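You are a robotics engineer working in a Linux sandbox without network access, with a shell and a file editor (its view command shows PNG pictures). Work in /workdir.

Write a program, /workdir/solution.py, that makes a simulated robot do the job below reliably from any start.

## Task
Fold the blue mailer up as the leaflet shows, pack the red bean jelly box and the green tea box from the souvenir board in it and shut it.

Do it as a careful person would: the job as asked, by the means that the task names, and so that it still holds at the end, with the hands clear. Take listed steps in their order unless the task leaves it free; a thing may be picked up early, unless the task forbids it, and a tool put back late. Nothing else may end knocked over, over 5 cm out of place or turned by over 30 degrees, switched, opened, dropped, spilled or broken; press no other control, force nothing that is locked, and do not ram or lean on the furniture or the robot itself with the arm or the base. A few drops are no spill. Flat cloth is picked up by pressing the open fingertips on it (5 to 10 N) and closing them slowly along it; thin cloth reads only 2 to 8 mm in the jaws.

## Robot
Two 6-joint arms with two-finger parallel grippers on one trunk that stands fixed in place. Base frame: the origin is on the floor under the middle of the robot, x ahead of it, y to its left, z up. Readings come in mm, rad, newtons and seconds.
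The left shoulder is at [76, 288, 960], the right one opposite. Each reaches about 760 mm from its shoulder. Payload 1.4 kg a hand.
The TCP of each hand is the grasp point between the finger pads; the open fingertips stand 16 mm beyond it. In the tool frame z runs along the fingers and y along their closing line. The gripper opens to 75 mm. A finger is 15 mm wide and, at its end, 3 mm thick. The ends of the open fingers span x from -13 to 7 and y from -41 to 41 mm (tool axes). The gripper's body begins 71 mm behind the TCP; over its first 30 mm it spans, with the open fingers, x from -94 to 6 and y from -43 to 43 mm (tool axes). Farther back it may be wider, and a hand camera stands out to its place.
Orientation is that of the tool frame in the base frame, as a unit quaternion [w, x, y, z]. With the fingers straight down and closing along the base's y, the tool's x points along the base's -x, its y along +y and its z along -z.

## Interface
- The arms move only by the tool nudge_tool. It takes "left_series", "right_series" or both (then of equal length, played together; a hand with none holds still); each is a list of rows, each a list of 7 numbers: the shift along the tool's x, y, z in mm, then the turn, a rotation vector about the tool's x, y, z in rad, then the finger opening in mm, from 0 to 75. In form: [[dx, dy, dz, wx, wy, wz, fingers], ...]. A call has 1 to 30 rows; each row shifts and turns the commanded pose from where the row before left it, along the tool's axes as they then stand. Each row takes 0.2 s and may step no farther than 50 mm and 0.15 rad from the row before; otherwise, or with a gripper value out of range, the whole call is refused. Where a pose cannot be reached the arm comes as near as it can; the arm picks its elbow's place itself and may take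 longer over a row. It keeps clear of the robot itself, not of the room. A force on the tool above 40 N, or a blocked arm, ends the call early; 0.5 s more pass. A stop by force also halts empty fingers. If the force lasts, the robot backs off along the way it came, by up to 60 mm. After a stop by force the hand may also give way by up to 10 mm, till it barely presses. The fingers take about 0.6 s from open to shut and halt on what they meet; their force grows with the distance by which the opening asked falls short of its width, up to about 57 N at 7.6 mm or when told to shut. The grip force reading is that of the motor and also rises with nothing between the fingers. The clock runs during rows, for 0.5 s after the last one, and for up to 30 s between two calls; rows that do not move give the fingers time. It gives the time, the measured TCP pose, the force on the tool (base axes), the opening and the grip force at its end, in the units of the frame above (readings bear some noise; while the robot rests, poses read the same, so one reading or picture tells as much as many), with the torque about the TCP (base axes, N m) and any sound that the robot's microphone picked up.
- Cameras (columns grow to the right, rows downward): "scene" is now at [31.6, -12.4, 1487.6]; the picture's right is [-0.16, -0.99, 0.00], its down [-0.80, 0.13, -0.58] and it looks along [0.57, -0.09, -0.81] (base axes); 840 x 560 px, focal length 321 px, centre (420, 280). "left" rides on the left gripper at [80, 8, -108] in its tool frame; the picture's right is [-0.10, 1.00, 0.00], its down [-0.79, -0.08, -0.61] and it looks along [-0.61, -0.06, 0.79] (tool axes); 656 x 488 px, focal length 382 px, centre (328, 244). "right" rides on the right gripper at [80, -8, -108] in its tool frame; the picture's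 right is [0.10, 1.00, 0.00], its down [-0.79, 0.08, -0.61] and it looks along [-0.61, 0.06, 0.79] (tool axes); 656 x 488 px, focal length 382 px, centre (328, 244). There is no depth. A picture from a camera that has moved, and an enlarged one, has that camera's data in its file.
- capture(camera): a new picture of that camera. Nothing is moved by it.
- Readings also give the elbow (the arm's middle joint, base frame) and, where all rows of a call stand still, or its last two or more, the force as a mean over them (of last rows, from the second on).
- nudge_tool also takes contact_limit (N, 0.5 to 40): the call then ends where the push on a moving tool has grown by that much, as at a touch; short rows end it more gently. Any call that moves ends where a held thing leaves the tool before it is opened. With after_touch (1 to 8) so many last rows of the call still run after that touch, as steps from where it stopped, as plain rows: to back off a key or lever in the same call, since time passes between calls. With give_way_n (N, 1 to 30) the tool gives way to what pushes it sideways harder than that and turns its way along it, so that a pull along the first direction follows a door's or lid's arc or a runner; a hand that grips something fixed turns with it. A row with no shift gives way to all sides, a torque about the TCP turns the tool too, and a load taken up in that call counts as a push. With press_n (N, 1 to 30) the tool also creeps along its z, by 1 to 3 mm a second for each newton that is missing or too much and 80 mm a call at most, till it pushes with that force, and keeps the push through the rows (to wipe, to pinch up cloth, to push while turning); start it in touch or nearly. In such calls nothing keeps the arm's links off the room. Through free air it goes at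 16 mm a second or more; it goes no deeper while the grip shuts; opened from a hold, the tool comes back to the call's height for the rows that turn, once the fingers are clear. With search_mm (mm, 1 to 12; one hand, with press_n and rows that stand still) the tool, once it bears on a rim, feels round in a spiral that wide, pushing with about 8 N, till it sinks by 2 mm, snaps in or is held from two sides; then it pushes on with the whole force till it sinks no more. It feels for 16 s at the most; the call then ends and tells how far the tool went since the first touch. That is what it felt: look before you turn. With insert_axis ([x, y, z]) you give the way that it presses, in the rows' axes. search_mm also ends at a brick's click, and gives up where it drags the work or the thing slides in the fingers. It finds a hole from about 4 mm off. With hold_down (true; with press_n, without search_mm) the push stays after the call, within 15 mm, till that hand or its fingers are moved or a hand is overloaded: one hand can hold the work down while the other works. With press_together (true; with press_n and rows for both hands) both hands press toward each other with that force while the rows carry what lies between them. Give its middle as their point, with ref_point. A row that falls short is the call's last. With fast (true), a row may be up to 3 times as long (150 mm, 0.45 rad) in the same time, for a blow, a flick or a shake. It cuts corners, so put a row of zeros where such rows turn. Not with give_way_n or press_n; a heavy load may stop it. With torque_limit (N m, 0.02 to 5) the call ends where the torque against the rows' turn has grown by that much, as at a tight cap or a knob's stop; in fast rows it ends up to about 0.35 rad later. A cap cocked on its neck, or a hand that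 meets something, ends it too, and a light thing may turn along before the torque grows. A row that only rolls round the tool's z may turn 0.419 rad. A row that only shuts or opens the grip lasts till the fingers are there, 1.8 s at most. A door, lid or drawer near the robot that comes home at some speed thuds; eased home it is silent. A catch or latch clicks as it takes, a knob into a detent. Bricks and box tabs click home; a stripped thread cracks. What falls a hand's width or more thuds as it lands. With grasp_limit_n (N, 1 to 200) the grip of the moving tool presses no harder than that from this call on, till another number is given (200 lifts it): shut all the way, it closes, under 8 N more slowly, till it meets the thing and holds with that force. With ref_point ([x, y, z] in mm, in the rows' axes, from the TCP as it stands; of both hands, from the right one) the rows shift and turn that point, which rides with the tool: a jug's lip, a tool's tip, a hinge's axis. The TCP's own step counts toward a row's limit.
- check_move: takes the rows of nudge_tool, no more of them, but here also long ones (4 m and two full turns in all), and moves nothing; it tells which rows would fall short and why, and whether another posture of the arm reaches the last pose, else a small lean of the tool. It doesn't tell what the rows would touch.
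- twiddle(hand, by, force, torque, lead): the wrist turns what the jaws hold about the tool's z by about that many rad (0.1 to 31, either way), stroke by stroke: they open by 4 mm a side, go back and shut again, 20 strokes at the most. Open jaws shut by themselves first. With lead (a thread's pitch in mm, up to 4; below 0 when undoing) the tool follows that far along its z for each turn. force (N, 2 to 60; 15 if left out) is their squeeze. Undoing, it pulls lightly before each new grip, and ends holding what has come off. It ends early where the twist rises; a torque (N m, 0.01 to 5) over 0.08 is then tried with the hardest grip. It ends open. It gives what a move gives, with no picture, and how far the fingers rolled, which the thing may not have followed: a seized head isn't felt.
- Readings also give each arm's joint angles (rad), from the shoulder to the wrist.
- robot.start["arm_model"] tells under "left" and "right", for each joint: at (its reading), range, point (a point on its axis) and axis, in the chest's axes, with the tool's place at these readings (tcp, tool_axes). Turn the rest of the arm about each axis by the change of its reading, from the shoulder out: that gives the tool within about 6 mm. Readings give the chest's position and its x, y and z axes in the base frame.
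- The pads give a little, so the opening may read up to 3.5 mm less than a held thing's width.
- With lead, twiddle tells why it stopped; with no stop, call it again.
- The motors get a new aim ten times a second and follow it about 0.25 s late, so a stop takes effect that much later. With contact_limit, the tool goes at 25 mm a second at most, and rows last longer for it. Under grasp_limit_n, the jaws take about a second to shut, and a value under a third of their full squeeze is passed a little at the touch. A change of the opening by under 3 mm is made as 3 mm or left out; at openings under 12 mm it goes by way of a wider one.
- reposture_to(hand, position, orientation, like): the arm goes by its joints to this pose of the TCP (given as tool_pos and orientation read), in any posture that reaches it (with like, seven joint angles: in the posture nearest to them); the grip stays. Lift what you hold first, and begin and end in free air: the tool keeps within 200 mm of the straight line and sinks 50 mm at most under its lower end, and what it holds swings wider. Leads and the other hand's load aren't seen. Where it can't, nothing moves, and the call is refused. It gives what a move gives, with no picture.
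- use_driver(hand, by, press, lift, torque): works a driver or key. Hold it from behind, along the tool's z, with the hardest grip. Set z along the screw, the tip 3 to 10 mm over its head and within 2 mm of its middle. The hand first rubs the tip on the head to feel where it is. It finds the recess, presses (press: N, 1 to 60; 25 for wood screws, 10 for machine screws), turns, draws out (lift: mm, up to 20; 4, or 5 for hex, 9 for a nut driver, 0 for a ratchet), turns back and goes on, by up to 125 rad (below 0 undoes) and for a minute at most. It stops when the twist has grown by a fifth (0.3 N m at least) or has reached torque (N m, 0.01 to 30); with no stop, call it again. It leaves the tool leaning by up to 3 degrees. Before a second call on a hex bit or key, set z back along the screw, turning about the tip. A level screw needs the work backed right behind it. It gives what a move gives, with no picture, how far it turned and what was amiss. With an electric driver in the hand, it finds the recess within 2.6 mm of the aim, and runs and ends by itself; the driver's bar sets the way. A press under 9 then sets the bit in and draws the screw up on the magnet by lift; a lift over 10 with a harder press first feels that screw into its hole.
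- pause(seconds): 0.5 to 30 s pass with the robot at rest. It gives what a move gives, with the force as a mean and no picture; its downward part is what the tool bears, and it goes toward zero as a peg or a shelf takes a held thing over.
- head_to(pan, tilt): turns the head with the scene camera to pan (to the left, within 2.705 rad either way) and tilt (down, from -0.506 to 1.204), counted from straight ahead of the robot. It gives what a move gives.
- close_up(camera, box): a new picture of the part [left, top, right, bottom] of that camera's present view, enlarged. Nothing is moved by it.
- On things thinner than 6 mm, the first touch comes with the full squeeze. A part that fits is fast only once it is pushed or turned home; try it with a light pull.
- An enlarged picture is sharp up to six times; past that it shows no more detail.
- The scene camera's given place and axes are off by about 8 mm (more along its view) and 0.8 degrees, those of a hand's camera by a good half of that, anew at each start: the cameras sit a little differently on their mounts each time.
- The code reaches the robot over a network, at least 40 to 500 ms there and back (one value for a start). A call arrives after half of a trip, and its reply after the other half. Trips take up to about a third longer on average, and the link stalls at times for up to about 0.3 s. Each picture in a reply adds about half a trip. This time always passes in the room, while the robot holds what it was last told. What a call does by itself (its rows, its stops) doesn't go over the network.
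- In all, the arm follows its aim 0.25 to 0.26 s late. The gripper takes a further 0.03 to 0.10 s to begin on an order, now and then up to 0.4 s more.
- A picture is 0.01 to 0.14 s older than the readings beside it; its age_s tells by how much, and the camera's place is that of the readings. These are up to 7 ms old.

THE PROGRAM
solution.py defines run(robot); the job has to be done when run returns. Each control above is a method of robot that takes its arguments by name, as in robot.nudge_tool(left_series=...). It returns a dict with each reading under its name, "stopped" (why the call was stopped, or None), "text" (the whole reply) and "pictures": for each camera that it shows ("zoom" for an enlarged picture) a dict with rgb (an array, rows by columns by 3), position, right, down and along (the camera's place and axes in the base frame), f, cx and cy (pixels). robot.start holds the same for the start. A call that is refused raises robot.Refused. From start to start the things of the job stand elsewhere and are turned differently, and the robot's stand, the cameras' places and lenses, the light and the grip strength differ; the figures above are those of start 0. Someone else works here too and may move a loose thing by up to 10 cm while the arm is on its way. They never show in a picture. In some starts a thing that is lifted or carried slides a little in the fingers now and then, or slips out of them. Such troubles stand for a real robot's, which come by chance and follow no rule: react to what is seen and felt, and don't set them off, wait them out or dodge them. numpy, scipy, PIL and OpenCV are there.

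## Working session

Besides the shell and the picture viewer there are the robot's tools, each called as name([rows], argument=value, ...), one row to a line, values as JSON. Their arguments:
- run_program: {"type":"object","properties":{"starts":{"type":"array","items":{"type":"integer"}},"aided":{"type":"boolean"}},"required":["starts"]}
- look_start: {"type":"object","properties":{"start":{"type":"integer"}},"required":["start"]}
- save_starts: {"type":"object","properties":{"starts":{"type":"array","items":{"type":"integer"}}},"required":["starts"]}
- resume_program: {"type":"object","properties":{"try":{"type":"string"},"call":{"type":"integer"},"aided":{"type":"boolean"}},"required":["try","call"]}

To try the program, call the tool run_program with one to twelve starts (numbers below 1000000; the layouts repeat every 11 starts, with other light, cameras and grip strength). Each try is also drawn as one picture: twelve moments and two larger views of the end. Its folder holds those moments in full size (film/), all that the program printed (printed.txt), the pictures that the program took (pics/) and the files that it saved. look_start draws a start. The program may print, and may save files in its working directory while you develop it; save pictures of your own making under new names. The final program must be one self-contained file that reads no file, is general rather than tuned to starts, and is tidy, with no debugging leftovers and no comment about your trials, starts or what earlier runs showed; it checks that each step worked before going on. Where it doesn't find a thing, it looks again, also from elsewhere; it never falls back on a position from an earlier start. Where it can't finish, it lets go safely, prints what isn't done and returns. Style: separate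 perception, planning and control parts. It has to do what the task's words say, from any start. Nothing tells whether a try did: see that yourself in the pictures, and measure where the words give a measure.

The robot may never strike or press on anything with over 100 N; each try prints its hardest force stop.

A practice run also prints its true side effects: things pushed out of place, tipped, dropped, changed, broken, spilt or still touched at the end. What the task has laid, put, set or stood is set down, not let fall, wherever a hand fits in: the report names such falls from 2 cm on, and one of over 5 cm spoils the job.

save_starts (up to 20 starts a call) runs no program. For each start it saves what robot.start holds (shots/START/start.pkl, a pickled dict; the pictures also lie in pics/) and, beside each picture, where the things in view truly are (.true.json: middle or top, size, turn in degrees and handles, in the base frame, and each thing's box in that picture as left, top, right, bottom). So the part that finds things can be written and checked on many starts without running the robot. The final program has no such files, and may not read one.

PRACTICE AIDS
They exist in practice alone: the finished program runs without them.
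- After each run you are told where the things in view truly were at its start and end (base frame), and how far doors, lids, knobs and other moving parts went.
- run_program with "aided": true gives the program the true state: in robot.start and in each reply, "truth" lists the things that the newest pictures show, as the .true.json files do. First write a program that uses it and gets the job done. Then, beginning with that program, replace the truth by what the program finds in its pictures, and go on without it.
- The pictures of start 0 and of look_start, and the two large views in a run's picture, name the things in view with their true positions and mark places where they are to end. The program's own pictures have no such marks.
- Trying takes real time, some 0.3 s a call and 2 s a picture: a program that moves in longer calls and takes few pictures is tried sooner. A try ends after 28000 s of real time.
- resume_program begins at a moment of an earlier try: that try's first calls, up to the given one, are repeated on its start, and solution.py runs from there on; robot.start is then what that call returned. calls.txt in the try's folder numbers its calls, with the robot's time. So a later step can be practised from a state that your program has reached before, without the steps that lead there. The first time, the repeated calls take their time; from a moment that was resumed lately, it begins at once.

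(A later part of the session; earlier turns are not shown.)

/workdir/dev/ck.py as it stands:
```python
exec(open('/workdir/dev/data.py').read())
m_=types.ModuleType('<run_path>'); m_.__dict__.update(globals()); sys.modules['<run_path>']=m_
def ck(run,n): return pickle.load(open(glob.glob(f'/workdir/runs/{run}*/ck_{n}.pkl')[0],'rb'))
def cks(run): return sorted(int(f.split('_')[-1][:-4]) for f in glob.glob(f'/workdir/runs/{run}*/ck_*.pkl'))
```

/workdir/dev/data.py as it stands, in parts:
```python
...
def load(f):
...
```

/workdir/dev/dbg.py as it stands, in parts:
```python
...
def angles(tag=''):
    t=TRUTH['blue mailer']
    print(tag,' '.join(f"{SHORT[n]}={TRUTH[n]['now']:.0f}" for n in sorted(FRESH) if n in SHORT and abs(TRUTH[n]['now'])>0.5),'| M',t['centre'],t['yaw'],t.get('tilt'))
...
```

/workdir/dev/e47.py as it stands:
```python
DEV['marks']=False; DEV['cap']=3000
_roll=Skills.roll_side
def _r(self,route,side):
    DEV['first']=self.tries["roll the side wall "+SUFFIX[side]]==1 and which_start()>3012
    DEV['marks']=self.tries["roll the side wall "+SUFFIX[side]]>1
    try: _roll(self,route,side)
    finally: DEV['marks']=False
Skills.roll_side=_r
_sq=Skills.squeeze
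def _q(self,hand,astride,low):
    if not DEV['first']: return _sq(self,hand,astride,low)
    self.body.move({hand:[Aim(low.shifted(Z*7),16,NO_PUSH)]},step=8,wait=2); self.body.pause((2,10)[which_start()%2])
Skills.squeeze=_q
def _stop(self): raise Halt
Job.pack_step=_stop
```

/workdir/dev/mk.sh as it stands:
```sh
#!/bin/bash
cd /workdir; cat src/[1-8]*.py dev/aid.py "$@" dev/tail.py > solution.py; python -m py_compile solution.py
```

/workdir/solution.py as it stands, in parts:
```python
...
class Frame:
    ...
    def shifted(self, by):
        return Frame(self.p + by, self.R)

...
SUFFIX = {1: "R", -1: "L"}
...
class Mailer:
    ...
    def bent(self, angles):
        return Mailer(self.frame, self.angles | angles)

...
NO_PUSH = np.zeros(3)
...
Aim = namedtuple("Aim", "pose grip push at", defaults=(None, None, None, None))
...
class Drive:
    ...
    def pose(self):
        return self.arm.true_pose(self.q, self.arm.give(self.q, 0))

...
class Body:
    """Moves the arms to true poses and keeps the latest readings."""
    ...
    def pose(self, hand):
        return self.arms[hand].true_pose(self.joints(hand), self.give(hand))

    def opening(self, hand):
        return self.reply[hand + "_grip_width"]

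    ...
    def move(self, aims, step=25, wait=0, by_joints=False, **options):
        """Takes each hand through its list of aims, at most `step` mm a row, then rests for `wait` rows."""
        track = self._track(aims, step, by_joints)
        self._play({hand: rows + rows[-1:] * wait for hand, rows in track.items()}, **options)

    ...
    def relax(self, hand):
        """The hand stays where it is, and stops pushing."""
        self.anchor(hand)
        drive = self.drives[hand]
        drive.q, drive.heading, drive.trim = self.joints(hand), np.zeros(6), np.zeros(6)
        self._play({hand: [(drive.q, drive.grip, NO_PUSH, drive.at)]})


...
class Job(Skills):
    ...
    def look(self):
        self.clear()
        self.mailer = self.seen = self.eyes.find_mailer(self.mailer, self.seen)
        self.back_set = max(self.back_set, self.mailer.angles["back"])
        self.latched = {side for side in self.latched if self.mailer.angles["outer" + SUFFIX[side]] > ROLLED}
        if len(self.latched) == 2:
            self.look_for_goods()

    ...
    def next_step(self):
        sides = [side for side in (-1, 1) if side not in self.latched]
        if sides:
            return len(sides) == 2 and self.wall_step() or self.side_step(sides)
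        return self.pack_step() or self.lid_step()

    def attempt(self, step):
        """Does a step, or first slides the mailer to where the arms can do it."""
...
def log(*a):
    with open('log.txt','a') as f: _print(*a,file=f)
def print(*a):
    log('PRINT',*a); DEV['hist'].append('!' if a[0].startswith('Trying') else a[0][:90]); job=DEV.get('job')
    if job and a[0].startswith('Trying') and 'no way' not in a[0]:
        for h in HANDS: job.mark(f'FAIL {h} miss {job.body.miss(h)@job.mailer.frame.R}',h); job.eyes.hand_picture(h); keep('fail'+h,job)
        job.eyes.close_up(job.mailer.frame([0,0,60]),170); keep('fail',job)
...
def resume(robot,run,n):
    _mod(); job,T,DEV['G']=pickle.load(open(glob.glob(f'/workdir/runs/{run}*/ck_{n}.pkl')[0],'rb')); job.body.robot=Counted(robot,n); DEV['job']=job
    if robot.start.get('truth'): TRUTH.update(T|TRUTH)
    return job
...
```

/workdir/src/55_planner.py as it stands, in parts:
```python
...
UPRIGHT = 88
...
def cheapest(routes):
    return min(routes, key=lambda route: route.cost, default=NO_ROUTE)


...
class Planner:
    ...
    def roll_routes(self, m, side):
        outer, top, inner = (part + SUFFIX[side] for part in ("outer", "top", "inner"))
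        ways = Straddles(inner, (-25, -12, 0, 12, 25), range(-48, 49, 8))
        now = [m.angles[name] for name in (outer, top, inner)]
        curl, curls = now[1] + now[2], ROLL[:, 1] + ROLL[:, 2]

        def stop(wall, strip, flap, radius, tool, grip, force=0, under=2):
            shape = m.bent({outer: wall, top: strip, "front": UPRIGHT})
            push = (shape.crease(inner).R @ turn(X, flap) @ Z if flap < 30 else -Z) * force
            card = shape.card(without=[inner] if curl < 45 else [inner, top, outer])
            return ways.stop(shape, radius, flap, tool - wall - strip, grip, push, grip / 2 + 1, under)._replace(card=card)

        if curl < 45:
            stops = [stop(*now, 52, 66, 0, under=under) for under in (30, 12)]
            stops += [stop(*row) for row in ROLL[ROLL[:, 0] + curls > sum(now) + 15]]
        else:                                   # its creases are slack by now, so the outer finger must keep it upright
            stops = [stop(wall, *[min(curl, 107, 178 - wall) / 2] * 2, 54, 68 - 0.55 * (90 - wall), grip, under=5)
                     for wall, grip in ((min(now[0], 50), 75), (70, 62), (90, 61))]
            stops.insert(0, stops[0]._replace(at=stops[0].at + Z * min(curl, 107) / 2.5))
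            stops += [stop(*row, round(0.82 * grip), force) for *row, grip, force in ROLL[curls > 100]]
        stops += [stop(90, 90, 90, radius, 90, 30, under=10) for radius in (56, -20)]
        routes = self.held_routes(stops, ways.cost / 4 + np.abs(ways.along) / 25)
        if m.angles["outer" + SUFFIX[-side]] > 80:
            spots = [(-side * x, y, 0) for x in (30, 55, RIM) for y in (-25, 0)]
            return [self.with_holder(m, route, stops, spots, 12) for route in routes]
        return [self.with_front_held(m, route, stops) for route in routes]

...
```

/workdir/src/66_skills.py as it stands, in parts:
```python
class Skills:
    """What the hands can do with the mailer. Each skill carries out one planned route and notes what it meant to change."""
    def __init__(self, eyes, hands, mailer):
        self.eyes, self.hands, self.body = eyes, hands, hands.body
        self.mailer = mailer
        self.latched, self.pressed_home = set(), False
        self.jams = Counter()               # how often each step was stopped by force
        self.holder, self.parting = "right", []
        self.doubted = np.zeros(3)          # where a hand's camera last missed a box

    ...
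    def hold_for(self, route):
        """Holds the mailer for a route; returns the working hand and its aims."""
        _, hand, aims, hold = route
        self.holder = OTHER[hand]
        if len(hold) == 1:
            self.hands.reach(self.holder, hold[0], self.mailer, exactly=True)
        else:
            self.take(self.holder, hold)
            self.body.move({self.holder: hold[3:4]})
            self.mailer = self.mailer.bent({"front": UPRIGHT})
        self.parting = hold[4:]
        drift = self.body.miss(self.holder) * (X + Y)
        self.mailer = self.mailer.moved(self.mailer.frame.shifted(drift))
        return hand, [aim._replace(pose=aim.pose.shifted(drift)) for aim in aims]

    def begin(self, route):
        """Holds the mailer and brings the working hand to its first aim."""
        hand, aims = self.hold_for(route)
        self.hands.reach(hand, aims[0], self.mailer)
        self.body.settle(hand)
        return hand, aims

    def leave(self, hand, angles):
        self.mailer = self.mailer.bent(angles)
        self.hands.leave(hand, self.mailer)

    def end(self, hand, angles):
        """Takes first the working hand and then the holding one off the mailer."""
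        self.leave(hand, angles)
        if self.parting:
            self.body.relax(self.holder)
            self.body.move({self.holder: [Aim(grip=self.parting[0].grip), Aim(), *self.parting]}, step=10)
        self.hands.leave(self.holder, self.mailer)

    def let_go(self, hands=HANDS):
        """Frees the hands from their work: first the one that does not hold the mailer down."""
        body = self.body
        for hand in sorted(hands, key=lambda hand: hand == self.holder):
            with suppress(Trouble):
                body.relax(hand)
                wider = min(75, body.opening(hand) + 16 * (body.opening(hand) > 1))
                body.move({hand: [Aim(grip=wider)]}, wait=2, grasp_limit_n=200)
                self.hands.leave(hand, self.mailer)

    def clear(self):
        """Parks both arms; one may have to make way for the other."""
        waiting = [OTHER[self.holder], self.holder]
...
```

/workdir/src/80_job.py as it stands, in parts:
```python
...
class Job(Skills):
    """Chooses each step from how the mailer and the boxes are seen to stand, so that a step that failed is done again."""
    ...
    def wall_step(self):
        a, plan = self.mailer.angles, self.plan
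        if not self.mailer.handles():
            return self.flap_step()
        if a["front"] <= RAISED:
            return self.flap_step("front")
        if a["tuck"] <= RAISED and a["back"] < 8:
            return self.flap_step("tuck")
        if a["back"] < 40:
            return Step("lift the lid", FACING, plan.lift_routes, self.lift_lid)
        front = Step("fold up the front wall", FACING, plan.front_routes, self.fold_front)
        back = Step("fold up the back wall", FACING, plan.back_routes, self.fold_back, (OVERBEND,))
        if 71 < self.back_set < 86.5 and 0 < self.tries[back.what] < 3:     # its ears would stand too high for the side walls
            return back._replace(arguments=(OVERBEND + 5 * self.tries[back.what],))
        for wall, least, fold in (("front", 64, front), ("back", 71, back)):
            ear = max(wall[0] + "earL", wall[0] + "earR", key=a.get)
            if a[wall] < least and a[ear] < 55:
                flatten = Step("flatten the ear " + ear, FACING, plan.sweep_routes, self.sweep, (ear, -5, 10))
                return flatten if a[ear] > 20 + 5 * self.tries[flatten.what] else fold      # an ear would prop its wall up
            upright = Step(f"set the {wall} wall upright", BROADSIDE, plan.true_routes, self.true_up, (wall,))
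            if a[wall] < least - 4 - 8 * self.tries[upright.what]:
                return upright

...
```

```bash
cd /workdir && cp -r src dev/src_ctx17a && python - <<'E'
f='src/66_skills.py'; s=open(f).read()
def rep(a,b):
    global s
    assert s.count(a)==1,a
    s=s.replace(a,b)
rep('''        self.holder, self.parting = "right", []
''','''        self.holder, self.holding, self.parting = "right", NO_PUSH, []      # the hand on the mailer, its push and its way off
''')
rep('''        self.parting = hold[4:]
''','''        self.holding, self.parting = self.body.drives[self.holder].push, hold[4:]
''')
rep('''    def begin(self, route):
''','''    def hold_on(self):
        """Renews the holding hand's push if a stop has taken it off, lest the other hand lift the mailer as it leaves."""
        if self.holding.any() and not self.body.drives[self.holder].push.any():
            with suppress(Trouble):
                self.body.relax(self.holder)
                self.body.move({self.holder: [Aim(push=self.holding)]})

    def begin(self, route):
''')
rep('''        self.leave(hand, angles)
        if self.parting:
''','''        self.leave(hand, angles)
        self.holding = NO_PUSH
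        if self.parting:
''')
rep('''                body.relax(hand)
                wider = min(75, body.opening(hand) + 16 * (body.opening(hand) > 1))
                body.move({hand: [Aim(grip=wider)]}, wait=2, grasp_limit_n=200)
                self.hands.leave(hand, self.mailer)
''','''                body.relax(hand)
                self.hold_on()
                wider = min(75, body.opening(hand) + 16 * (body.opening(hand) > 1))
                body.move({hand: [Aim(grip=wider)]}, wait=2, grasp_limit_n=200)
                self.hands.leave(hand, self.mailer)
            self.holding = NO_PUSH
''')
rep('''        body.relax(hand)
        body.move({hand: [Aim(grip=30), aims[-2], aims[-1]]}''','''        body.relax(hand)
        self.hold_on()
        body.move({hand: [Aim(grip=30), aims[-2], aims[-1]]}''')
open(f,'w').write(s)
E
cat > dev/e48.py <<'E'
exec(open('/workdir/dev/e47.py').read())
def run(robot):
    job=resume(robot,'094_start3018',458); job.holding=NO_PUSH
    while step:=job.next_step():
        try: job.attempt(step)
        except Trouble as t: print(f"Trying to {step.what}: {t}"); job.let_go()
        job.look()
E
bash dev/mk.sh dev/e48.py; python -m py_compile solution.py; python dev/lint.py; cat dev/mockall.sh
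```

```text
unused run
unused local hand_card links
unused local pierced links
unused local hand_solid links
undefined top self
long 2018         self.holder, self.holding, self.parting = "right", N
long 2454         if 71 < self.back_set < 86.5 and 0 < self.tries[back
2566 lines 0 triple blanks ['-\nclass Arm', '-\nclass Picture', ')\ndef hand_field', ')\ndef hand_skin', '-\nclass Drive', ')\nclass Skills']
cd /workdir; (OMP_NUM_THREADS=1 python dev/mock.py 0 1 2 3 4 5 > /tmp/m0.txt 2>&1 &  OMP_NUM_THREADS=1 python dev/mock.py 6 7 8 9 10 > /tmp/m1.txt 2>&1; wait); cat /tmp/m0.txt /tmp/m1.txt | cut -c1-700
```

resume_program(try="094_start3018", call=458, aided=true)

```text
start 3018: the program ran to its end; ended at 1090 s after 89 calls; force stops 0; side effects: none; picture: runs/095_start3018/film.png
truly, at the start (base frame, mm): blue mailer middle [455.0, -51.0, 736.0], turned -117.0 degrees; red bean jelly box middle [440.0, -319.0, 751.0], turned -151.0 degrees; blue mailer inside top [458.0, -53.0, 738.0], turned -117.0 degrees; green tea box middle [486.0, -404.0, 750.0], turned -151.0 degrees; blue mailer front wall middle [376.0, -11.0, 736.0], turned to 0.0 degrees (shut 90.0, open 0.0); blue mailer right front ear middle [324.0, -113.0, 736.0], turned to -0.0 degrees (shut 90.0, open 0.0); blue mailer left front ear middle [429.0, 91.0, 736.0], turned to -0.0 degrees (shut 90.0, open 0.0); blue mailer right outer wall middle [397.0, -163.0, 736.0], turned to -0.0 degrees (shut 90.0, open 0.0); blue mailer left outer wall middle [512.0, 61.0, 736.0], turned to -0.0 degrees (shut 90.0, open 0.0); blue mailer right wall top middle [381.0, -195.0, 736.0], turned to 0.0 degrees (shut 90.0, open 0.0); blue mailer left wall top middle [529.0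, 93.0, 736.0], turned to 0.0 degrees (shut 90.0, open 0.0); blue mailer right inner wall middle [365.0, -226.0, 736.0], turned to 0.0 degrees (shut 90.0, open 0.0); blue mailer back wall middle [534.0, -92.0, 736.0], turned to -0.0 degrees (shut 90.0, open 0.0); blue mailer left inner wall middle [545.0, 124.0, 736.0], turned to 0.0 degrees (shut 90.0, open 0.0); blue mailer right back ear middle [481.0, -193.0, 736.0], turned to 0.0 degrees (shut 90.0, open 0.0); blue mailer left back ear middle [585.0, 11.0, 736.0], turned to 0.0 degrees (shut 90.0, open 0.0)
truly, at the end (base frame, mm): blue mailer middle [423.0, 92.0, 736.0], turned -89.0 degrees; red bean jelly box middle [440.0, -319.0, 751.0], turned -151.0 degrees; blue mailer inside top [427.0, 92.0, 738.0], turned -89.0 degrees; green tea box middle [486.0, -404.0, 750.0], turned -151.0 degrees; souvenir board middle [464.0, -364.0, 740.0], turned -151.0 degrees; blue mailer left lid wing middle [479.0, 199.0, 856.0], turned to 0.3 degrees (shut 90.0, open 0.0); blue mailer left wall top middle [421.0, 182.0, 801.0], turned to 86.5 degrees (shut 90.0, open 0.0); blue mailer left front ear middle [389.0, 181.0, 768.0], turned to 89.5 degrees (shut 90.0, open 0.0); blue mailer left outer wall middle [421.0, 185.0, 769.0], turned to 89.6 degrees (shut 90.0, open 0.0); blue mailer left inner wall middle [421.0, 178.0, 770.0], turned to 92.9 degrees (shut 90.0, open 0.0); blue mailer left back ear middle [453.0, 182.0, 768.0], turned to 89.5 degrees (shut 90.0, open 0.0); blue mailer tuck flap middle [475.0, 93.0, 939.0], turned to 14.8 degrees (shut 90.0, open 0.0)
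truly, parts that move: blue mailer front wall turns from 90 (shut) to 0 (open) degrees: 0 at the start, 0 to 137.8 on the way, 89.1 at the end; blue mailer right front ear turns from 90 (shut) to 0 (open) degrees: -0 at the start, -4.2 to 152.6 on the way, 89.5 at the end; blue mailer left front ear turns from 90 (shut) to 0 (open) degrees: -0 at the start, -4.2 to 151.9 on the way, 89.5 at the end; blue mailer right outer wall turns from 90 (shut) to 0 (open) degrees: -0 at the start, -0.1 to 90.4 on the way, 89.6 at the end; blue mailer left outer wall turns from 90 (shut) to 0 (open) degrees: -0 at the start, -0 to 90.4 on the way, 89.6 at the end; blue mailer right wall top turns from 90 (shut) to 0 (open) degrees: 0 at the start, -0.1 to 98.6 on the way, 81.1 at the end; blue mailer left wall top turns from 90 (shut) to 0 (open) degrees: 0 at the start, 0 to 98 on the way, 86.5 at the end; blue mailer right inner wall turns from 90 (shut) to 0 (open) degrees: 0 at the start, 0 to 107.8 on the way, 98.2 at the end
EXC Halt() [('next_step', 2509), ('_stop', 14)]
roll-R roll-R cpu 9 wall 1392
```

```bash
cd /workdir && python - <<'E'
f='src/66_skills.py'; s=open(f).read()
a='''        self.holder, self.holding, self.parting = "right", NO_PUSH, []      # the hand on the mailer, its push and its way off
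'''
assert a in s
s=s.replace(a,'''        self.holder, self.holding, self.parting = "right", NO_PUSH, []      # the holding hand, its push, its way off
''')
open(f,'w').write(s)
f='src/80_job.py'; s=open(f).read()
a="# its ears would stand too high for the side walls"
assert a in s
open(f,'w').write(s.replace(a,"# its ears would stand too high"))
E
cat > dev/e48.py <<'E'
DEV['marks']=True; DEV['cap']=3000
def _n(self): return self.tries["roll the side wall R"]
_sq=Skills.squeeze
def _q(self,hand,astride,low):
    if _n(self)!=1: return _sq(self,hand,astride,low)
    self.body.move({hand:[Aim(low.shifted(-Z*15),25,NO_PUSH)]},step=8,contact_limit=0.5)
Skills.squeeze=_q
_f2=Body.follow
def _f(self,hand,aims,**k):
    if _n(DEV['job'])!=2: return _f2(self,hand,aims,**k)
    _f2(self,hand,aims[:-1],**k)
    self.move({hand:[aims[-1],Aim(aims[-1].pose.shifted(-Z*25))]},step=8,contact_limit=0.5)
Body.follow=_f
def _stop(self): raise Halt
Job.pack_step=_stop
def run(robot):
    job=resume(robot,'094_start3018',458); job.holding=NO_PUSH
    while step:=job.next_step():
        try: job.attempt(step)
        except Trouble as t: print(f"Trying to {step.what}: {t}"); job.let_go()
        job.look()
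E
bash dev/mk.sh dev/e48.py; python -m py_compile solution.py; python dev/lint.py
```

```text
unused run
unused local hand_card links
unused local pierced links
unused local hand_solid links
undefined top self
2566 lines 0 triple blanks ['-\nclass Arm', '-\nclass Picture', ')\ndef hand_field', ')\ndef hand_skin', '-\nclass Drive', ')\nclass Skills']
```

resume_program(try="094_start3018", call=458, aided=true)

```text
start 3018: the program ran to its end; ended at 1183 s after 136 calls; force stops 0; side effects: none; picture: runs/096_start3018/film.png
truly, at the start (base frame, mm): blue mailer middle [455.0, -51.0, 736.0], turned -117.0 degrees; red bean jelly box middle [440.0, -319.0, 751.0], turned -151.0 degrees; blue mailer inside top [458.0, -53.0, 738.0], turned -117.0 degrees; green tea box middle [486.0, -404.0, 750.0], turned -151.0 degrees; blue mailer front wall middle [376.0, -11.0, 736.0], turned to 0.0 degrees (shut 90.0, open 0.0); blue mailer right front ear middle [324.0, -113.0, 736.0], turned to -0.0 degrees (shut 90.0, open 0.0); blue mailer left front ear middle [429.0, 91.0, 736.0], turned to -0.0 degrees (shut 90.0, open 0.0); blue mailer right outer wall middle [397.0, -163.0, 736.0], turned to -0.0 degrees (shut 90.0, open 0.0); blue mailer left outer wall middle [512.0, 61.0, 736.0], turned to -0.0 degrees (shut 90.0, open 0.0); blue mailer right wall top middle [381.0, -195.0, 736.0], turned to 0.0 degrees (shut 90.0, open 0.0); blue mailer left wall top middle [529.0, 93.0, 736.0], turned to 0.0 degrees (shut 90.0, open 0.0); blue mailer right inner wall middle [365.0, -226.0, 736.0], turned to 0.0 degrees (shut 90.0, open 0.0); blue mailer back wall middle [534.0, -92.0, 736.0], turned to -0.0 degrees (shut 90.0, open 0.0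); blue mailer left inner wall middle [545.0, 124.0, 736.0], turned to 0.0 degrees (shut 90.0, open 0.0); blue mailer right back ear middle [481.0, -193.0, 736.0], turned to 0.0 degrees (shut 90.0, open 0.0); blue mailer left back ear middle [585.0, 11.0, 736.0], turned to 0.0 degrees (shut 90.0, open 0.0)
truly, at the end (base frame, mm): blue mailer middle [421.0, 94.0, 736.0], turned -89.0 degrees; red bean jelly box middle [440.0, -319.0, 751.0], turned -151.0 degrees; blue mailer inside top [425.0, 94.0, 738.0], turned -89.0 degrees; green tea box middle [486.0, -404.0, 750.0], turned -151.0 degrees; souvenir board middle [464.0, -364.0, 740.0], turned -151.0 degrees; blue mailer left lid wing middle [477.0, 201.0, 856.0], turned to 0.3 degrees (shut 90.0, open 0.0); blue mailer left wall top middle [419.0, 184.0, 801.0], turned to 93.7 degrees (shut 90.0, open 0.0); blue mailer left front ear middle [387.0, 184.0, 768.0], turned to 89.5 degrees (shut 90.0, open 0.0); blue mailer left outer wall middle [419.0, 188.0, 769.0], turned to 89.6 degrees (shut 90.0, open 0.0); blue mailer left inner wall middle [419.0, 181.0, 769.0], turned to 85.7 degrees (shut 90.0, open 0.0); blue mailer tuck flap middle [473.0, 95.0, 939.0], turned to 14.8 degrees (shut 90.0, open 0.0)
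truly, parts that move: blue mailer front wall turns from 90 (shut) to 0 (open) degrees: 0 at the start, 0 to 89.3 on the way, 89.3 at the end; blue mailer right front ear turns from 90 (shut) to 0 (open) degrees: -0 at the start, -0 to 90 on the way, 89.5 at the end; blue mailer left front ear turns from 90 (shut) to 0 (open) degrees: -0 at the start, -0 to 90 on the way, 89.5 at the end; blue mailer right outer wall turns from 90 (shut) to 0 (open) degrees: -0 at the start, -0 to 90.4 on the way, 89.6 at the end; blue mailer left outer wall turns from 90 (shut) to 0 (open) degrees: -0 at the start, -0 to 90.4 on the way, 89.6 at the end; blue mailer right wall top turns from 90 (shut) to 0 (open) degrees: 0 at the start, 0 to 98.8 on the way, 81.1 at the end; blue mailer left wall top turns from 90 (shut) to 0 (open) degrees: 0 at the start, 0 to 94.6 on the way, 93.7 at the end; blue mailer right inner wall turns from 90 (shut) to 0 (open) degrees: 0 at the start, 0 to 109.6 on the way, 98.2 at the end
EXC Halt() [('next_step', 2509), ('_stop', 2728)]
roll-R roll-R ! ~ ~ roll-R cpu 35 wall 334
```

```bash
cd /workdir && cut -c1-150 runs/096_start3018/log.txt
```

```text
STEP roll the side wall R: right 1.4 1.4 #458 t=956
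  STOP 481 stopped in row 1 (right hand): the force on the tool changed by as much as was asked; the 
  hold_on #486 [-88 -24  69] g0/41 F13,0 bearL=90 bearR=89 fearL=90 fearR=89 front=88 gw=-151 gx=486 gy=-404 gz=750 innerL=94 innerR=70 outerL=90 oute
  roll_side #488 [ 93 -21  88] g30/0 F3,13 bearR=87 fearR=87 innerR=40 outerR=56 topR=61
SAW #495 0.88 back=89 bearL=90 bearR=86 fearL=90 fearR=84 front=88 innerL=96 innerR=54 outerL=90 outerR=50 topL=83 topR=46 tuck=12 wingL=-5 x=428 y=99
STEP roll the side wall R: left inf inf #495 t=1016
PRINT Trying to roll the side wall R: no way was found
SAW #505 0.90  
STEP roll the side wall R: right 30.9 30.9 #505 t=1031
  SLIDE [425. 100.] -89 via [427. 100.] -88
  take #511 [-28 -56  47] g17/0 F3,3 back=88 outerR=52
  take #513 [-29 -55  46] g3/53 F4,2 innerR=38 x=423
  take #515 [-29 -56  46] g3/53 F5,3 
  slide #517 [-29 -57  46] g3/53 F3,3 
  slide #521 [-30 -58  77] g17/0 F3,3 tuck=15 x=419
SAW #526 0.87 innerR=58 topR=42 
STEP roll the side wall R: right 35.2 35.2 #526 t=1067
  SLIDE [425. 100.] -89 via [426. 100.] -89
  take #533 [-32 -58  47] g17/0 F3,2 
  take #535 [-31 -58  47] g2/53 F2,3 
  take #537 [-31 -58  47] g2/53 F5,2 
  slide #539 [-31 -59  46] g2/53 F4,2 
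  slide #542 [-30 -57  75] g17/0 F4,3 
SAW #547 0.85 fearR=80 
STEP roll the side wall R: right 27.0 27.0 #547 t=1104
  STOP 573 stopped in row 3 (right hand): the held thing left the tool; the commanded pose is now the
  squeeze #574 [87  5 17] g8/53 F14,9 bearR=90 fearR=90 innerL=86 innerR=107 outerR=90 topL=94 topR=73 x=421 y=94
  SOUND 576 click, click
  squeeze #576 [89  6  4] g9/4 F24,9 innerR=99 topR=81
  roll_side #579 [93  5 87] g30/0 F4,10 
SAW #586 0.75 bearR=90 fearR=90 innerR=96 outerR=90 topR=83 wingL=-1 y=104 
GOOD red (array([ 453.9, -310.2]), 29, array([81.7, 33.8, 20.8])) err [0.4 0.2 0. ]
GOOD gre (array([ 501.2, -394.2]), 29, array([69.2, 39.4, 20.5])) err [0.4 0.5 0. ]
```

```bash
cd /workdir && grep -E "^(STEP|SAW)" runs/095_start3018/log.txt | cut -c1-220; grep -E "^SAW" runs/096_start3018/log.txt | cut -c1-250 | head -3; sed -i "s/^for run,n,side in .*/for run,n,side in (('096_start3018',495,1),('096_start3018',547,1)):/" /tmp/w.py; python /tmp/w.py
```

```text
STEP roll the side wall R: right 1.4 1.4 #458 t=956
SAW #490 0.80 back=89 bearL=90 bearR=90 fearL=90 fearR=90 front=88 innerL=96 innerR=96 outerL=90 outerR=90 topL=83 topR=83 tuck=12 wingL=-4 x=429 y=100 yaw=-88 
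STEP roll the side wall R: right 2.7 2.7 #490 t=1014
SAW #539 0.77 wingL=-1 
SAW #495 0.88 back=89 bearL=90 bearR=86 fearL=90 fearR=84 front=88 innerL=96 innerR=54 outerL=90 outerR=50 topL=83 topR=46 tuck=12 wingL=-5 x=428 y=99 yaw=-88 
SAW #505 0.90  
SAW #526 0.87 innerR=58 topR=42 
096_start3018 495 {'outerR': 50, 'topR': 46, 'innerR': 54, 'outerL': 90, 'topL': 83, 'innerL': 96} {'left wall top': 86, 'left outer wall': 90, 'left inner wall': 94, 'front wall': 88, 'right outer wall': 52, 'right wall top': 58, 'right inner wall': 38, 'back wall': 88}
[('left', inf), ('right', inf)]
  left 0:a99.0 1:a2.8 2: 3: 4: 5: 6:c5.2 7:c14.4 8:c8.0 9:
  right 0: 1: 2: 3: 4: 5: 6:c5.2 7:c14.4 8:c8.0 9:
096_start3018 547 {'outerR': 49, 'topR': 42, 'innerR': 59, 'outerL': 90, 'topL': 83, 'innerL': 96} {'left wall top': 86, 'left outer wall': 90, 'left inner wall': 94, 'front wall': 88, 'right outer wall': 51, 'right wall top': 58, 'right inner wall': 38, 'back wall': 88}
[('left', inf), ('right', inf)]
  left 0:a99.0 1:a0.9 2: 3: 4: 5: 6:c8.1 7:c20.8 8:c8.1 9:
  right 0: 1: 2: 3: 4: 5: 6:c8.0 7:c17.6 8: 9:
```

```bash
cd /workdir && cp dev/sol_090.py solution.py && cat > /tmp/r.py <<'E'
exec(open('/workdir/dev/ck.py').read())
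out={}
for d in sorted(glob.glob('/workdir/runs/09[1-6]_*')):
    try: L=open(d+'/log.txt').read()
    except: continue
    for s,n in re.findall(r'STEP roll the side wall (\w): .*#(\d+)',L):
        try: job,T,G=pickle.load(open(f'{d}/ck_{n}.pkl','rb'))
        except FileNotFoundError: continue
        job.room.slack=0; a=job.mailer.angles
        r=cheapest(job.plan.roll_routes(job.mailer,1 if s=='R' else -1))
        out[d[-13:],n,s]=(round(r.cost,1),[round(a[k+s]) for k in('outer','top','inner','fear','bear')])
pickle.dump(out,open(sys.argv[1],'wb'))
E
timeout 280 python /tmp/r.py /tmp/before.pkl
python - <<'E'
f='src/55_planner.py'; s=open(f).read()
def rep(a,b):
    global s
    assert s.count(a)==1,a
    s=s.replace(a,b)
rep('''        outer, top, inner = (part + SUFFIX[side] for part in ("outer", "top", "inner"))
''','''        outer, top, inner, *ears = (part + SUFFIX[side] for part in ("outer", "top", "inner", "fear", "bear"))
''')
rep('''m.bent({outer: wall, top: strip, "front": UPRIGHT})''','''m.bent({outer: wall, top: strip, "front": UPRIGHT} | {ear: max(m.angles[ear], wall) for ear in ears})''')
open(f,'w').write(s)
E
timeout 280 python /tmp/r.py /tmp/after.pkl
python - <<'E'
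import pickle
b,a=(pickle.load(open(f'/tmp/{n}.pkl','rb')) for n in('before','after'))
print(len(a))
for k in a:
    if abs(min(a[k][0],99)-min(b[k][0],99))>.3: print(k,b[k][0],'->',a[k])
print('retries',sorted(v[0] for v in a.values() if v[1][1]>20))
E
```

```text
147
('091_start2000', '688', 'L') 8.1 -> (5.8, [49, 54, 55, 86, 19])
('091_start2000', '791', 'L') 6.9 -> (5.8, [48, 51, 56, 86, 14])
('092_start3016', '946', 'R') 4.4 -> (2.7, [48, 47, 53, 86, 100])
('092_start3017', '538', 'L') 6.2 -> (5.1, [49, 48, 51, 86, 88])
('092_start3017', '817', 'L') 7.7 -> (5.1, [50, 46, 55, 86, 85])
('092_start3023', '638', 'L') 6.9 -> (9.7, [36, 74, 81, 90, 83])
('096_start3018', '495', 'R') inf -> (2.7, [50, 46, 54, 84, 86])
('096_start3018', '505', 'R') inf -> (2.7, [50, 44, 56, 83, 86])
('096_start3018', '526', 'R') inf -> (2.7, [50, 42, 58, 83, 86])
('096_start3018', '547', 'R') inf -> (2.7, [49, 42, 59, 80, 86])
retries [2.1, 2.1, 2.1, 2.3, 2.3, 2.3, 2.3, 2.3, 2.3, 2.5, 2.5, 2.5, 2.6, 2.6, 2.6, 2.7, 2.7, 2.7, 2.7, 2.7, 2.7, 2.7, 2.8, 2.9, 3.2, 4.4, 4.4, 4.4, 4.5, 4.5, 5.1, 5.1, 5.1, 5.1, 5.1, 5.2, 5.3, 5.3, 5.3, 5.3, 5.3, 5.7, 5.7, 5.8, 5.8, 5.8, 6.0, 6.0, 6.0, 6.0, 6.0, 6.0, 6.1, 6.1, 6.1, 6.2, 6.2, 6.2, 6.2, 6.2, 6.2, 6.2, 6.2, 6.3, 6.4, 6.4, 6.4, 6.4, 6.4, 6.4, 6.6, 6.6, 6.6, 6.6, 6.6, 6.7, 6.9, 9.2, 9.7]
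```

```bash
cd /workdir && cat src/[1-8]*.py > solution.py && python -m py_compile solution.py && python dev/lint.py; cp solution.py dev/sol_097.py; cp -r src dev/src_ctx17b; head -40 solution.py; grep -n -i -E "open\(|pickle|truth|debug|trial|earlier run|start [0-9]|TODO|imwrite|\.save" solution.py; timeout 560 bash dev/mockall.sh | cut -c1-330
```

```text
unused run
unused local hand_card links
unused local pierced links
unused local hand_solid links
undefined top self
2566 lines 0 triple blanks ['-\nclass Arm', '-\nclass Picture', ')\ndef hand_field', ')\ndef hand_skin', '-\nclass Drive', ')\nclass Skills']
"""Folds the blue mailer up, packs the red bean jelly box and the green tea box in it, and shuts it.

The arms and the scene camera are first calibrated on the flat blank. From then on the robot looks at the mailer,
does the first thing that is not yet as the leaflet shows, and looks again: front and back wall up, ears in, side
walls up and rolled until they click, boxes in, the lid's wings and tuck flap in, lid shut.

Parts: geometry, models of the mailer and the arms, perception, planning, control, and the job.
"""
import math
import re
from collections import Counter, namedtuple
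from contextlib import suppress
from functools import lru_cache
from itertools import product

import cv2
import numpy as np
from scipy.spatial import cKDTree
from scipy.spatial.transform import Rotation

# ---------------------------------------------------------------------------
# Geometry (millimetres; angles in degrees unless they are joint angles)
# ---------------------------------------------------------------------------
X, Y, Z = np.eye(3)
HANDS = ("left", "right")
OTHER = dict(zip(HANDS, HANDS[::-1]))


class Trouble(Exception):
    """A step cannot be done."""


def unit(v):
    v = np.asarray(v, float)
    return v / math.sqrt(v @ v)


def cross(a, b):
    return np.array([a[1] * b[2] - a[2] * b[1], a[2] * b[0] - a[0] * b[2], a[0] * b[1] - a[1] * b[0]])

start 0 rai-tuck:linf (465,130,-28|48) lif-lid:l7 fol-bearL:l20 (425,125,-89|49) carry 8 z 121 gap 28 34 0.1s carry 10 z 120 gap 29 34 0.1s ok 372 calls 933s cpu 26 2be4aa2f
start 1 rai-tuck:linf (420,155,-28|9) fol-bearL:l67 (410,125,-96|22) carry 14 z 119 gap 28 23 0.1s carry 13 z 119 gap 29 31 0.1s ben-flap:l8 (405,120,-62|73) ok 383 calls 940s cpu 33 77a1af42
start 2 rai-tuck:linf (420,180,-21|23) fol-bearL:linf (410,175,-96|19) carry 13 z 121 gap 28 32 0.1s pac-box:r8 carry 11 z 124 gap 29 41 0.1s ben-flap:l32 (405,120,-62|42) ok 388 calls 952s cpu 35 123f1eec
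start 3 rai-tuck:linf (465,105,-28|78) fol-bearL:l13 (425,100,-96|112) carry 8 z 97 gap 25 27 0.1s carry 8 z 121 gap 29 34 0.1s ben-flap:l9 (450,70,-69|201) ok 384 calls 947s cpu 31 90b60567
start 4 rai-tuck:linf (465,130,-28|-2) lif-lid:l7 fol-bearL:l20 (425,100,-89|95) carry 7 z 122 gap 28 35 0.1s carry 7 z 121 gap 28 30 0.1s ben-flap:l6 ok 372 calls 930s cpu 27 6042d295
start 5 rai-tuck:linf (420,155,-28|23) fol-bearL:l67 (410,125,-89|17) carry 13 z 120 gap 28 34 0.1s carry 12 z 121 gap 28 35 0.1s ok 374 calls 929s cpu 28 c0fe53a7
start 6 lif-lid:linf (420,180,-21|28) fol-bearL:linf (395,250,-96|18) rai-R:r7 carry 8 z 120 gap 28 33 0.1s pac-box:linf (405,120,-62|34) carry 7 z 120 gap 29 29 0.1s ok 393 calls 975s cpu 37 6f36de23
start 7 rai-front:linf (435,180,-28|47) lif-lid:l6 fla-fearL:l-0 fol-bearL:l61 (410,275,-89|30) rol-L:l16 (440,250,-75|29) rai-R:r12 (410,275,-89|29) rol-R:r19 (410,175,-89|47) carry 8 z 122 gap 28 35 0.1s carry 9 z 122 gap 29 36 0.1s ok 434 calls 1049s cpu 33 65d3c40e
start 8 rai-front:linf (480,130,-28|56) lif-lid:l7 fla-fearL:l-0 fol-bearL:l8 (425,225,-89|60) carry 7 z 119 gap 28 25 0.1s pac-box:linf (450,120,-69|82) carry 7 z 120 gap 28 36 0.0s ok 412 calls 1013s cpu 29 df9c021d
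start 9 rai-tuck:linf (390,280,-28|22) lif-lid:l7 fol-wall:l8 fol-bearL:linf (365,275,-89|18) rai-L:linf (395,200,-110|29) rai-R:r22 (380,250,-103|30) rol-R:r11 (395,225,-89|49) pac-box:linf (375,170,-69|34) carry 9 z 119 gap 28 33 0.1s pac-box:linf (405,195,-55|33) carry 8 z 119 gap 28 31 0.1s ok 436 calls 1065s cpu 37 5fa512aa
start 10 rai-tuck:linf (420,230,-21|5) fol-bearL:linf (410,125,-96|16) carry 13 z 119 gap 26 20 0.1s pac-box:linf (405,195,-62|12) carry 8 z 119 gap 29 27 0.1s ok 385 calls 950s cpu 37 b17e11bb
```

run_program(starts=[4000,4001,4002,4003,4004,4005,4006,4007,4008,4009,4010,4011])

```text
start 4000: the program ran to its end; ended at 1587 s after 783 calls; force stops 0; side effects: none; picture: runs/097_start4000/film.png
truly, at the start (base frame, mm): blue mailer middle [492.0, 360.0, 741.0], turned -77.0 degrees; red bean jelly box middle [403.0, -84.0, 757.0], turned -112.0 degrees; blue mailer inside top [496.0, 360.0, 743.0], turned -77.0 degrees; green tea box middle [490.0, -119.0, 756.0], turned -112.0 degrees; blue mailer front wall middle [405.0, 339.0, 741.0], turned to 0.0 degrees (shut 90.0, open 0.0); blue mailer right front ear middle [433.0, 227.0, 741.0], turned to -0.0 degrees (shut 90.0, open 0.0); blue mailer left front ear middle [380.0, 451.0, 741.0], turned to -0.0 degrees (shut 90.0, open 0.0); blue mailer right outer wall middle [521.0, 237.0, 741.0], turned to -0.0 degrees (shut 90.0, open 0.0); blue mailer left outer wall middle [462.0, 482.0, 741.0], turned to -0.0 degrees (shut 90.0, open 0.0); souvenir board middle [449.0, -102.0, 745.0], turned -112.0 degrees; blue mailer right wall top middle [529.0, 202.0, 741.0], turned to 0.0 degrees (shut 90.0, open 0.0); blue mailer left wall top middle [454.0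, 517.0, 741.0], turned to 0.0 degrees (shut 90.0, open 0.0); blue mailer right inner wall middle [537.0, 168.0, 741.0], turned to 0.0 degrees (shut 90.0, open 0.0); blue mailer left inner wall middle [446.0, 551.0, 741.0], turned to 0.0 degrees (shut 90.0, open 0.0); blue mailer back wall middle [578.0, 380.0, 741.0], turned to -0.0 degrees (shut 90.0, open 0.0); blue mailer right back ear middle [604.0, 268.0, 741.0], turned to 0.0 degrees (shut 90.0, open 0.0)
truly, at the end (base frame, mm): blue mailer middle [416.0, 141.0, 741.0], turned -62.0 degrees; blue mailer left wall top middle [374.0, 221.0, 807.0], turned to 87.1 degrees (shut 90.0, open 0.0); blue mailer left outer wall middle [373.0, 224.0, 774.0], turned to 89.6 degrees (shut 90.0, open 0.0); blue mailer left back ear middle [401.0, 235.0, 772.0], turned to 89.5 degrees (shut 90.0, open 0.0); blue mailer left inner wall middle [376.0, 217.0, 775.0], turned to 92.3 degrees (shut 90.0, open 0.0); blue mailer left front ear middle [346.0, 206.0, 773.0], turned to 89.5 degrees (shut 90.0, open 0.0); blue mailer left lid wing middle [381.0, 211.0, 780.0], turned to 98.7 degrees (shut 90.0, open 0.0); blue mailer lid middle [416.0, 141.0, 804.0], turned to 91.4 degrees (shut 90.0, open 0.0); blue mailer back wall middle [465.0, 167.0, 774.0], turned to 91.0 degrees (shut 90.0, open 0.0); blue mailer tuck flap middle [368.0, 116.0, 773.0], turned to 88.2 degrees (shut 90.0, open 0.0); blue mailer front wall middle [366.0, 115.0, 774.0], turned to 89.4 degrees (shut 90.0, open 0.0)
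truly, parts that move: blue mailer front wall turns from 90 (shut) to 0 (open) degrees: 0 at the start, -0.4 to 139.6 on the way, 89.4 at the end; blue mailer right front ear turns from 90 (shut) to 0 (open) degrees: -0 at the start, -6.7 to 148.4 on the way, 89.5 at the end; blue mailer left front ear turns from 90 (shut) to 0 (open) degrees: -0 at the start, -8 to 153.8 on the way, 89.5 at the end; blue mailer right outer wall turns from 90 (shut) to 0 (open) degrees: -0 at the start, -0 to 90.4 on the way, 89.6 at the end; blue mailer left outer wall turns from 90 (shut) to 0 (open) degrees: -0 at the start, -4.9 to 90.4 on the way, 89.6 at the end; blue mailer right wall top turns from 90 (shut) to 0 (open) degrees: 0 at the start, -0.3 to 98.6 on the way, 81.6 at the end; blue mailer left wall top turns from 90 (shut) to 0 (open) degrees: 0 at the start, -0.1 to 98.3 on the way, 87.1 at the end; blue mailer right inner wall turns from 90 (shut) to 0 (open) degrees: 0 at the start, 0 to 102.6 on the way, 97.7 at the end
The mailer is folded up, packed and shut.

start 4001: the program ran to its end; ended at 1634 s after 784 calls; force stops 0; side effects: none; picture: runs/097_start4001/film.png
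truly, at the start (base frame, mm): blue mailer middle [451.0, 256.0, 744.0], turned -89.0 degrees; red bean jelly box middle [445.0, -146.0, 759.0], turned -98.0 degrees; blue mailer inside top [455.0, 256.0, 746.0], turned -89.0 degrees; green tea box middle [542.0, -159.0, 758.0], turned -98.0 degrees; blue mailer left inner wall middle [448.0, 453.0, 744.0], turned to 0.0 degrees (shut 90.0, open 0.0); blue mailer left front ear middle [361.0, 370.0, 744.0], turned to -0.0 degrees (shut 90.0, open 0.0); blue mailer left wall top middle [448.0, 418.0, 744.0], turned to 0.0 degrees (shut 90.0, open 0.0); blue mailer left outer wall middle [449.0, 382.0, 744.0], turned to -0.0 degrees (shut 90.0, open 0.0); blue mailer left back ear middle [537.0, 372.0, 744.0], turned to 0.0 degrees (shut 90.0, open 0.0); blue mailer front wall middle [362.0, 255.0, 744.0], turned to 0.0 degrees (shut 90.0, open 0.0); souvenir board middle [496.0, -153.0, 748.0], turned -98.0 degrees
truly, at the end (base frame, mm): blue mailer middle [452.0, 122.0, 744.0], turned -69.0 degrees; red bean jelly box middle [446.0, 152.0, 756.0], turned 30.0 degrees; green tea box middle [471.0, 98.0, 755.0], turned -159.0 degrees; blue mailer left wall top middle [419.0, 206.0, 809.0], turned to 84.5 degrees (shut 90.0, open 0.0); blue mailer left outer wall middle [418.0, 210.0, 777.0], turned to 89.6 degrees (shut 90.0, open 0.0); blue mailer left front ear middle [390.0, 195.0, 775.0], turned to 89.5 degrees (shut 90.0, open 0.0); blue mailer left inner wall middle [421.0, 203.0, 778.0], turned to 94.9 degrees (shut 90.0, open 0.0); blue mailer left lid wing middle [425.0, 196.0, 783.0], turned to 97.6 degrees (shut 90.0, open 0.0); blue mailer lid middle [452.0, 123.0, 807.0], turned to 91.5 degrees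 (shut 90.0, open 0.0)
truly, parts that move: blue mailer left inner wall turns from 90 (shut) to 0 (open) degrees: 0 at the start, 0 to 106 on the way, 94.9 at the end; blue mailer left front ear turns from 90 (shut) to 0 (open) degrees: -0 at the start, -11.1 to 152.8 on the way, 89.5 at the end; blue mailer left wall top turns from 90 (shut) to 0 (open) degrees: 0 at the start, 0 to 98.3 on the way, 84.5 at the end; blue mailer left outer wall turns from 90 (shut) to 0 (open) degrees: -0 at the start, -2.7 to 90.4 on the way, 89.6 at the end; blue mailer left back ear turns from 90 (shut) to 0 (open) degrees: 0 at the start, -30.7 to 139.7 on the way, 89.5 at the end; blue mailer front wall turns from 90 (shut) to 0 (open) degrees: 0 at the start, -0.4 to 140.8 on the way, 89.4 at the end; blue mailer back wall turns from 90 (shut) to 0 (open) degrees: -0 at the start, -0 to 148.8 on the way, 91 at the end; blue mailer right front ear turns from 90 (shut) to 0 (open) degrees: -0 at the start, -9.1 to 148.2 on the way, 89.5 at the end
Trying to pack the red bean jelly box: the box is not where it was seen
The mailer is folded up, packed and shut.

start 4002: the program ran to its end; ended at 1673 s after 872 calls; force stops 0; side effects: none; picture: runs/097_start4002/film.png
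truly, at the start (base frame, mm): blue mailer middle [380.0, 290.0, 748.0], turned -90.0 degrees; red bean jelly box middle [583.0, -46.0, 763.0], turned 47.0 degrees; blue mailer inside top [384.0, 290.0, 749.0], turned -90.0 degrees; green tea box middle [511.0, 20.0, 763.0], turned 47.0 degrees; blue mailer front wall middle [291.0, 290.0, 748.0], turned to 0.0 degrees (shut 90.0, open 0.0); blue mailer left front ear middle [293.0, 405.0, 748.0], turned to -0.0 degrees (shut 90.0, open 0.0); blue mailer left outer wall middle [381.0, 416.0, 748.0], turned to -0.0 degrees (shut 90.0, open 0.0); blue mailer left wall top middle [381.0, 451.0, 748.0], turned to 0.0 degrees (shut 90.0, open 0.0); blue mailer right front ear middle [292.0, 175.0, 748.0], turned to -0.0 degrees (shut 90.0, open 0.0); blue mailer left inner wall middle [381.0, 487.0, 748.0], turned to 0.0 degrees (shut 90.0, open 0.0); blue mailer back wall middle [469.0, 289.0, 748.0], turned to -0.0 degrees (shut 90.0, open 0.0); blue mailer left back ear middle [468.0, 404.0, 748.0], turned to 0.0 degrees (shut 90.0, open 0.0); blue mailer right outer wall middle [379.0, 164.0, 748.0], turned to -0.0 degrees (shut 90.0, open 0.0); blue mailer right wall top middle [379.0, 128.0, 748.0], turned to 0.0 degrees (shut 90.0, open 0.0); blue mailer right back ear middle [467.0, 174.0, 748.0], turned to 0.0 degrees (shut 90.0, open 0.0); blue mailer right inner wall middle [379.0, 92.0, 748.0], turned to 0.0 degrees (shut 90.0, open 0.0)
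truly, at the end (base frame, mm): blue mailer middle [414.0, 199.0, 748.0], turned -63.0 degrees; green tea box middle [410.0, 228.0, 759.0], turned 24.0 degrees; blue mailer left wall top middle [372.0, 279.0, 813.0], turned to 83.8 degrees (shut 90.0, open 0.0); blue mailer left outer wall middle [371.0, 282.0, 781.0], turned to 89.6 degrees (shut 90.0, open 0.0); blue mailer left inner wall middle [374.0, 275.0, 782.0], turned to 95.6 degrees (shut 90.0, open 0.0); blue mailer left front ear middle [344.0, 264.0, 779.0], turned to 89.5 degrees (shut 90.0, open 0.0); blue mailer left lid wing middle [379.0, 269.0, 787.0], turned to 98.6 degrees (shut 90.0, open 0.0); blue mailer lid middle [414.0, 199.0, 811.0], turned to 91.4 degrees (shut 90.0, open 0.0); blue mailer back wall middle [463.0, 224.0, 781.0], turned to 91.0 degrees (shut 90.0, open 0.0); blue mailer tuck flap middle [366.0, 174.0, 779.0], turned to 88.2 degrees (shut 90.0, open 0.0); blue mailer front wall middle [363.0, 172.0, 780.0], turned to 89.4 degrees (shut 90.0, open 0.0); blue mailer right wall top middle [455.0, 118.0, 813.0], turned to 84.7 degrees (shut 90.0, open 0.0); blue mailer right lid wing middle [451.0, 129.0, 787.0], turned to 96.4 degrees (shut 90.0, open 0.0); blue mailer right inner wall middle [453.0, 122.0, 782.0], turned to 94.6 degrees (shut 90.0, open 0.0); blue mailer right front ear middle [427.0, 104.0, 779.0], turned to 89.5 degrees (shut 90.0, open 0.0); blue mailer right outer wall middle [457.0, 116.0, 781.0], turned to 89.6 degrees (shut 90.0, open 0.0)
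truly, parts that move: blue mailer front wall turns from 90 (shut) to 0 (open) degrees: 0 at the start, 0 to 139.4 on the way, 89.4 at the end; blue mailer left front ear turns from 90 (shut) to 0 (open) degrees: -0 at the start, -6.7 to 155 on the way, 89.5 at the end; blue mailer left outer wall turns from 90 (shut) to 0 (open) degrees: -0 at the start, -0.3 to 90.4 on the way, 89.6 at the end; blue mailer left wall top turns from 90 (shut) to 0 (open) degrees: 0 at the start, -0.3 to 98 on the way, 83.8 at the end; blue mailer right front ear turns from 90 (shut) to 0 (open) degrees: -0 at the start, -6.7 to 152.8 on the way, 89.5 at the end; blue mailer left inner wall turns from 90 (shut) to 0 (open) degrees: 0 at the start, 0 to 107.7 on the way, 95.6 at the end; blue mailer back wall turns from 90 (shut) to 0 (open) degrees: -0 at the start, -0.1 to 148.6 on the way, 91 at the end; blue mailer left back ear turns from 90 (shut) to 0 (open) degrees: 0 at the start, -29.5 to 145.7 on the way, 89.5 at the end
The mailer is folded up, packed and shut.

start 4003: the program ran to its end; ended at 1658 s after 861 calls; force stops 1, the hardest at 40 N; side effects: none; picture: runs/097_start4003/film.png
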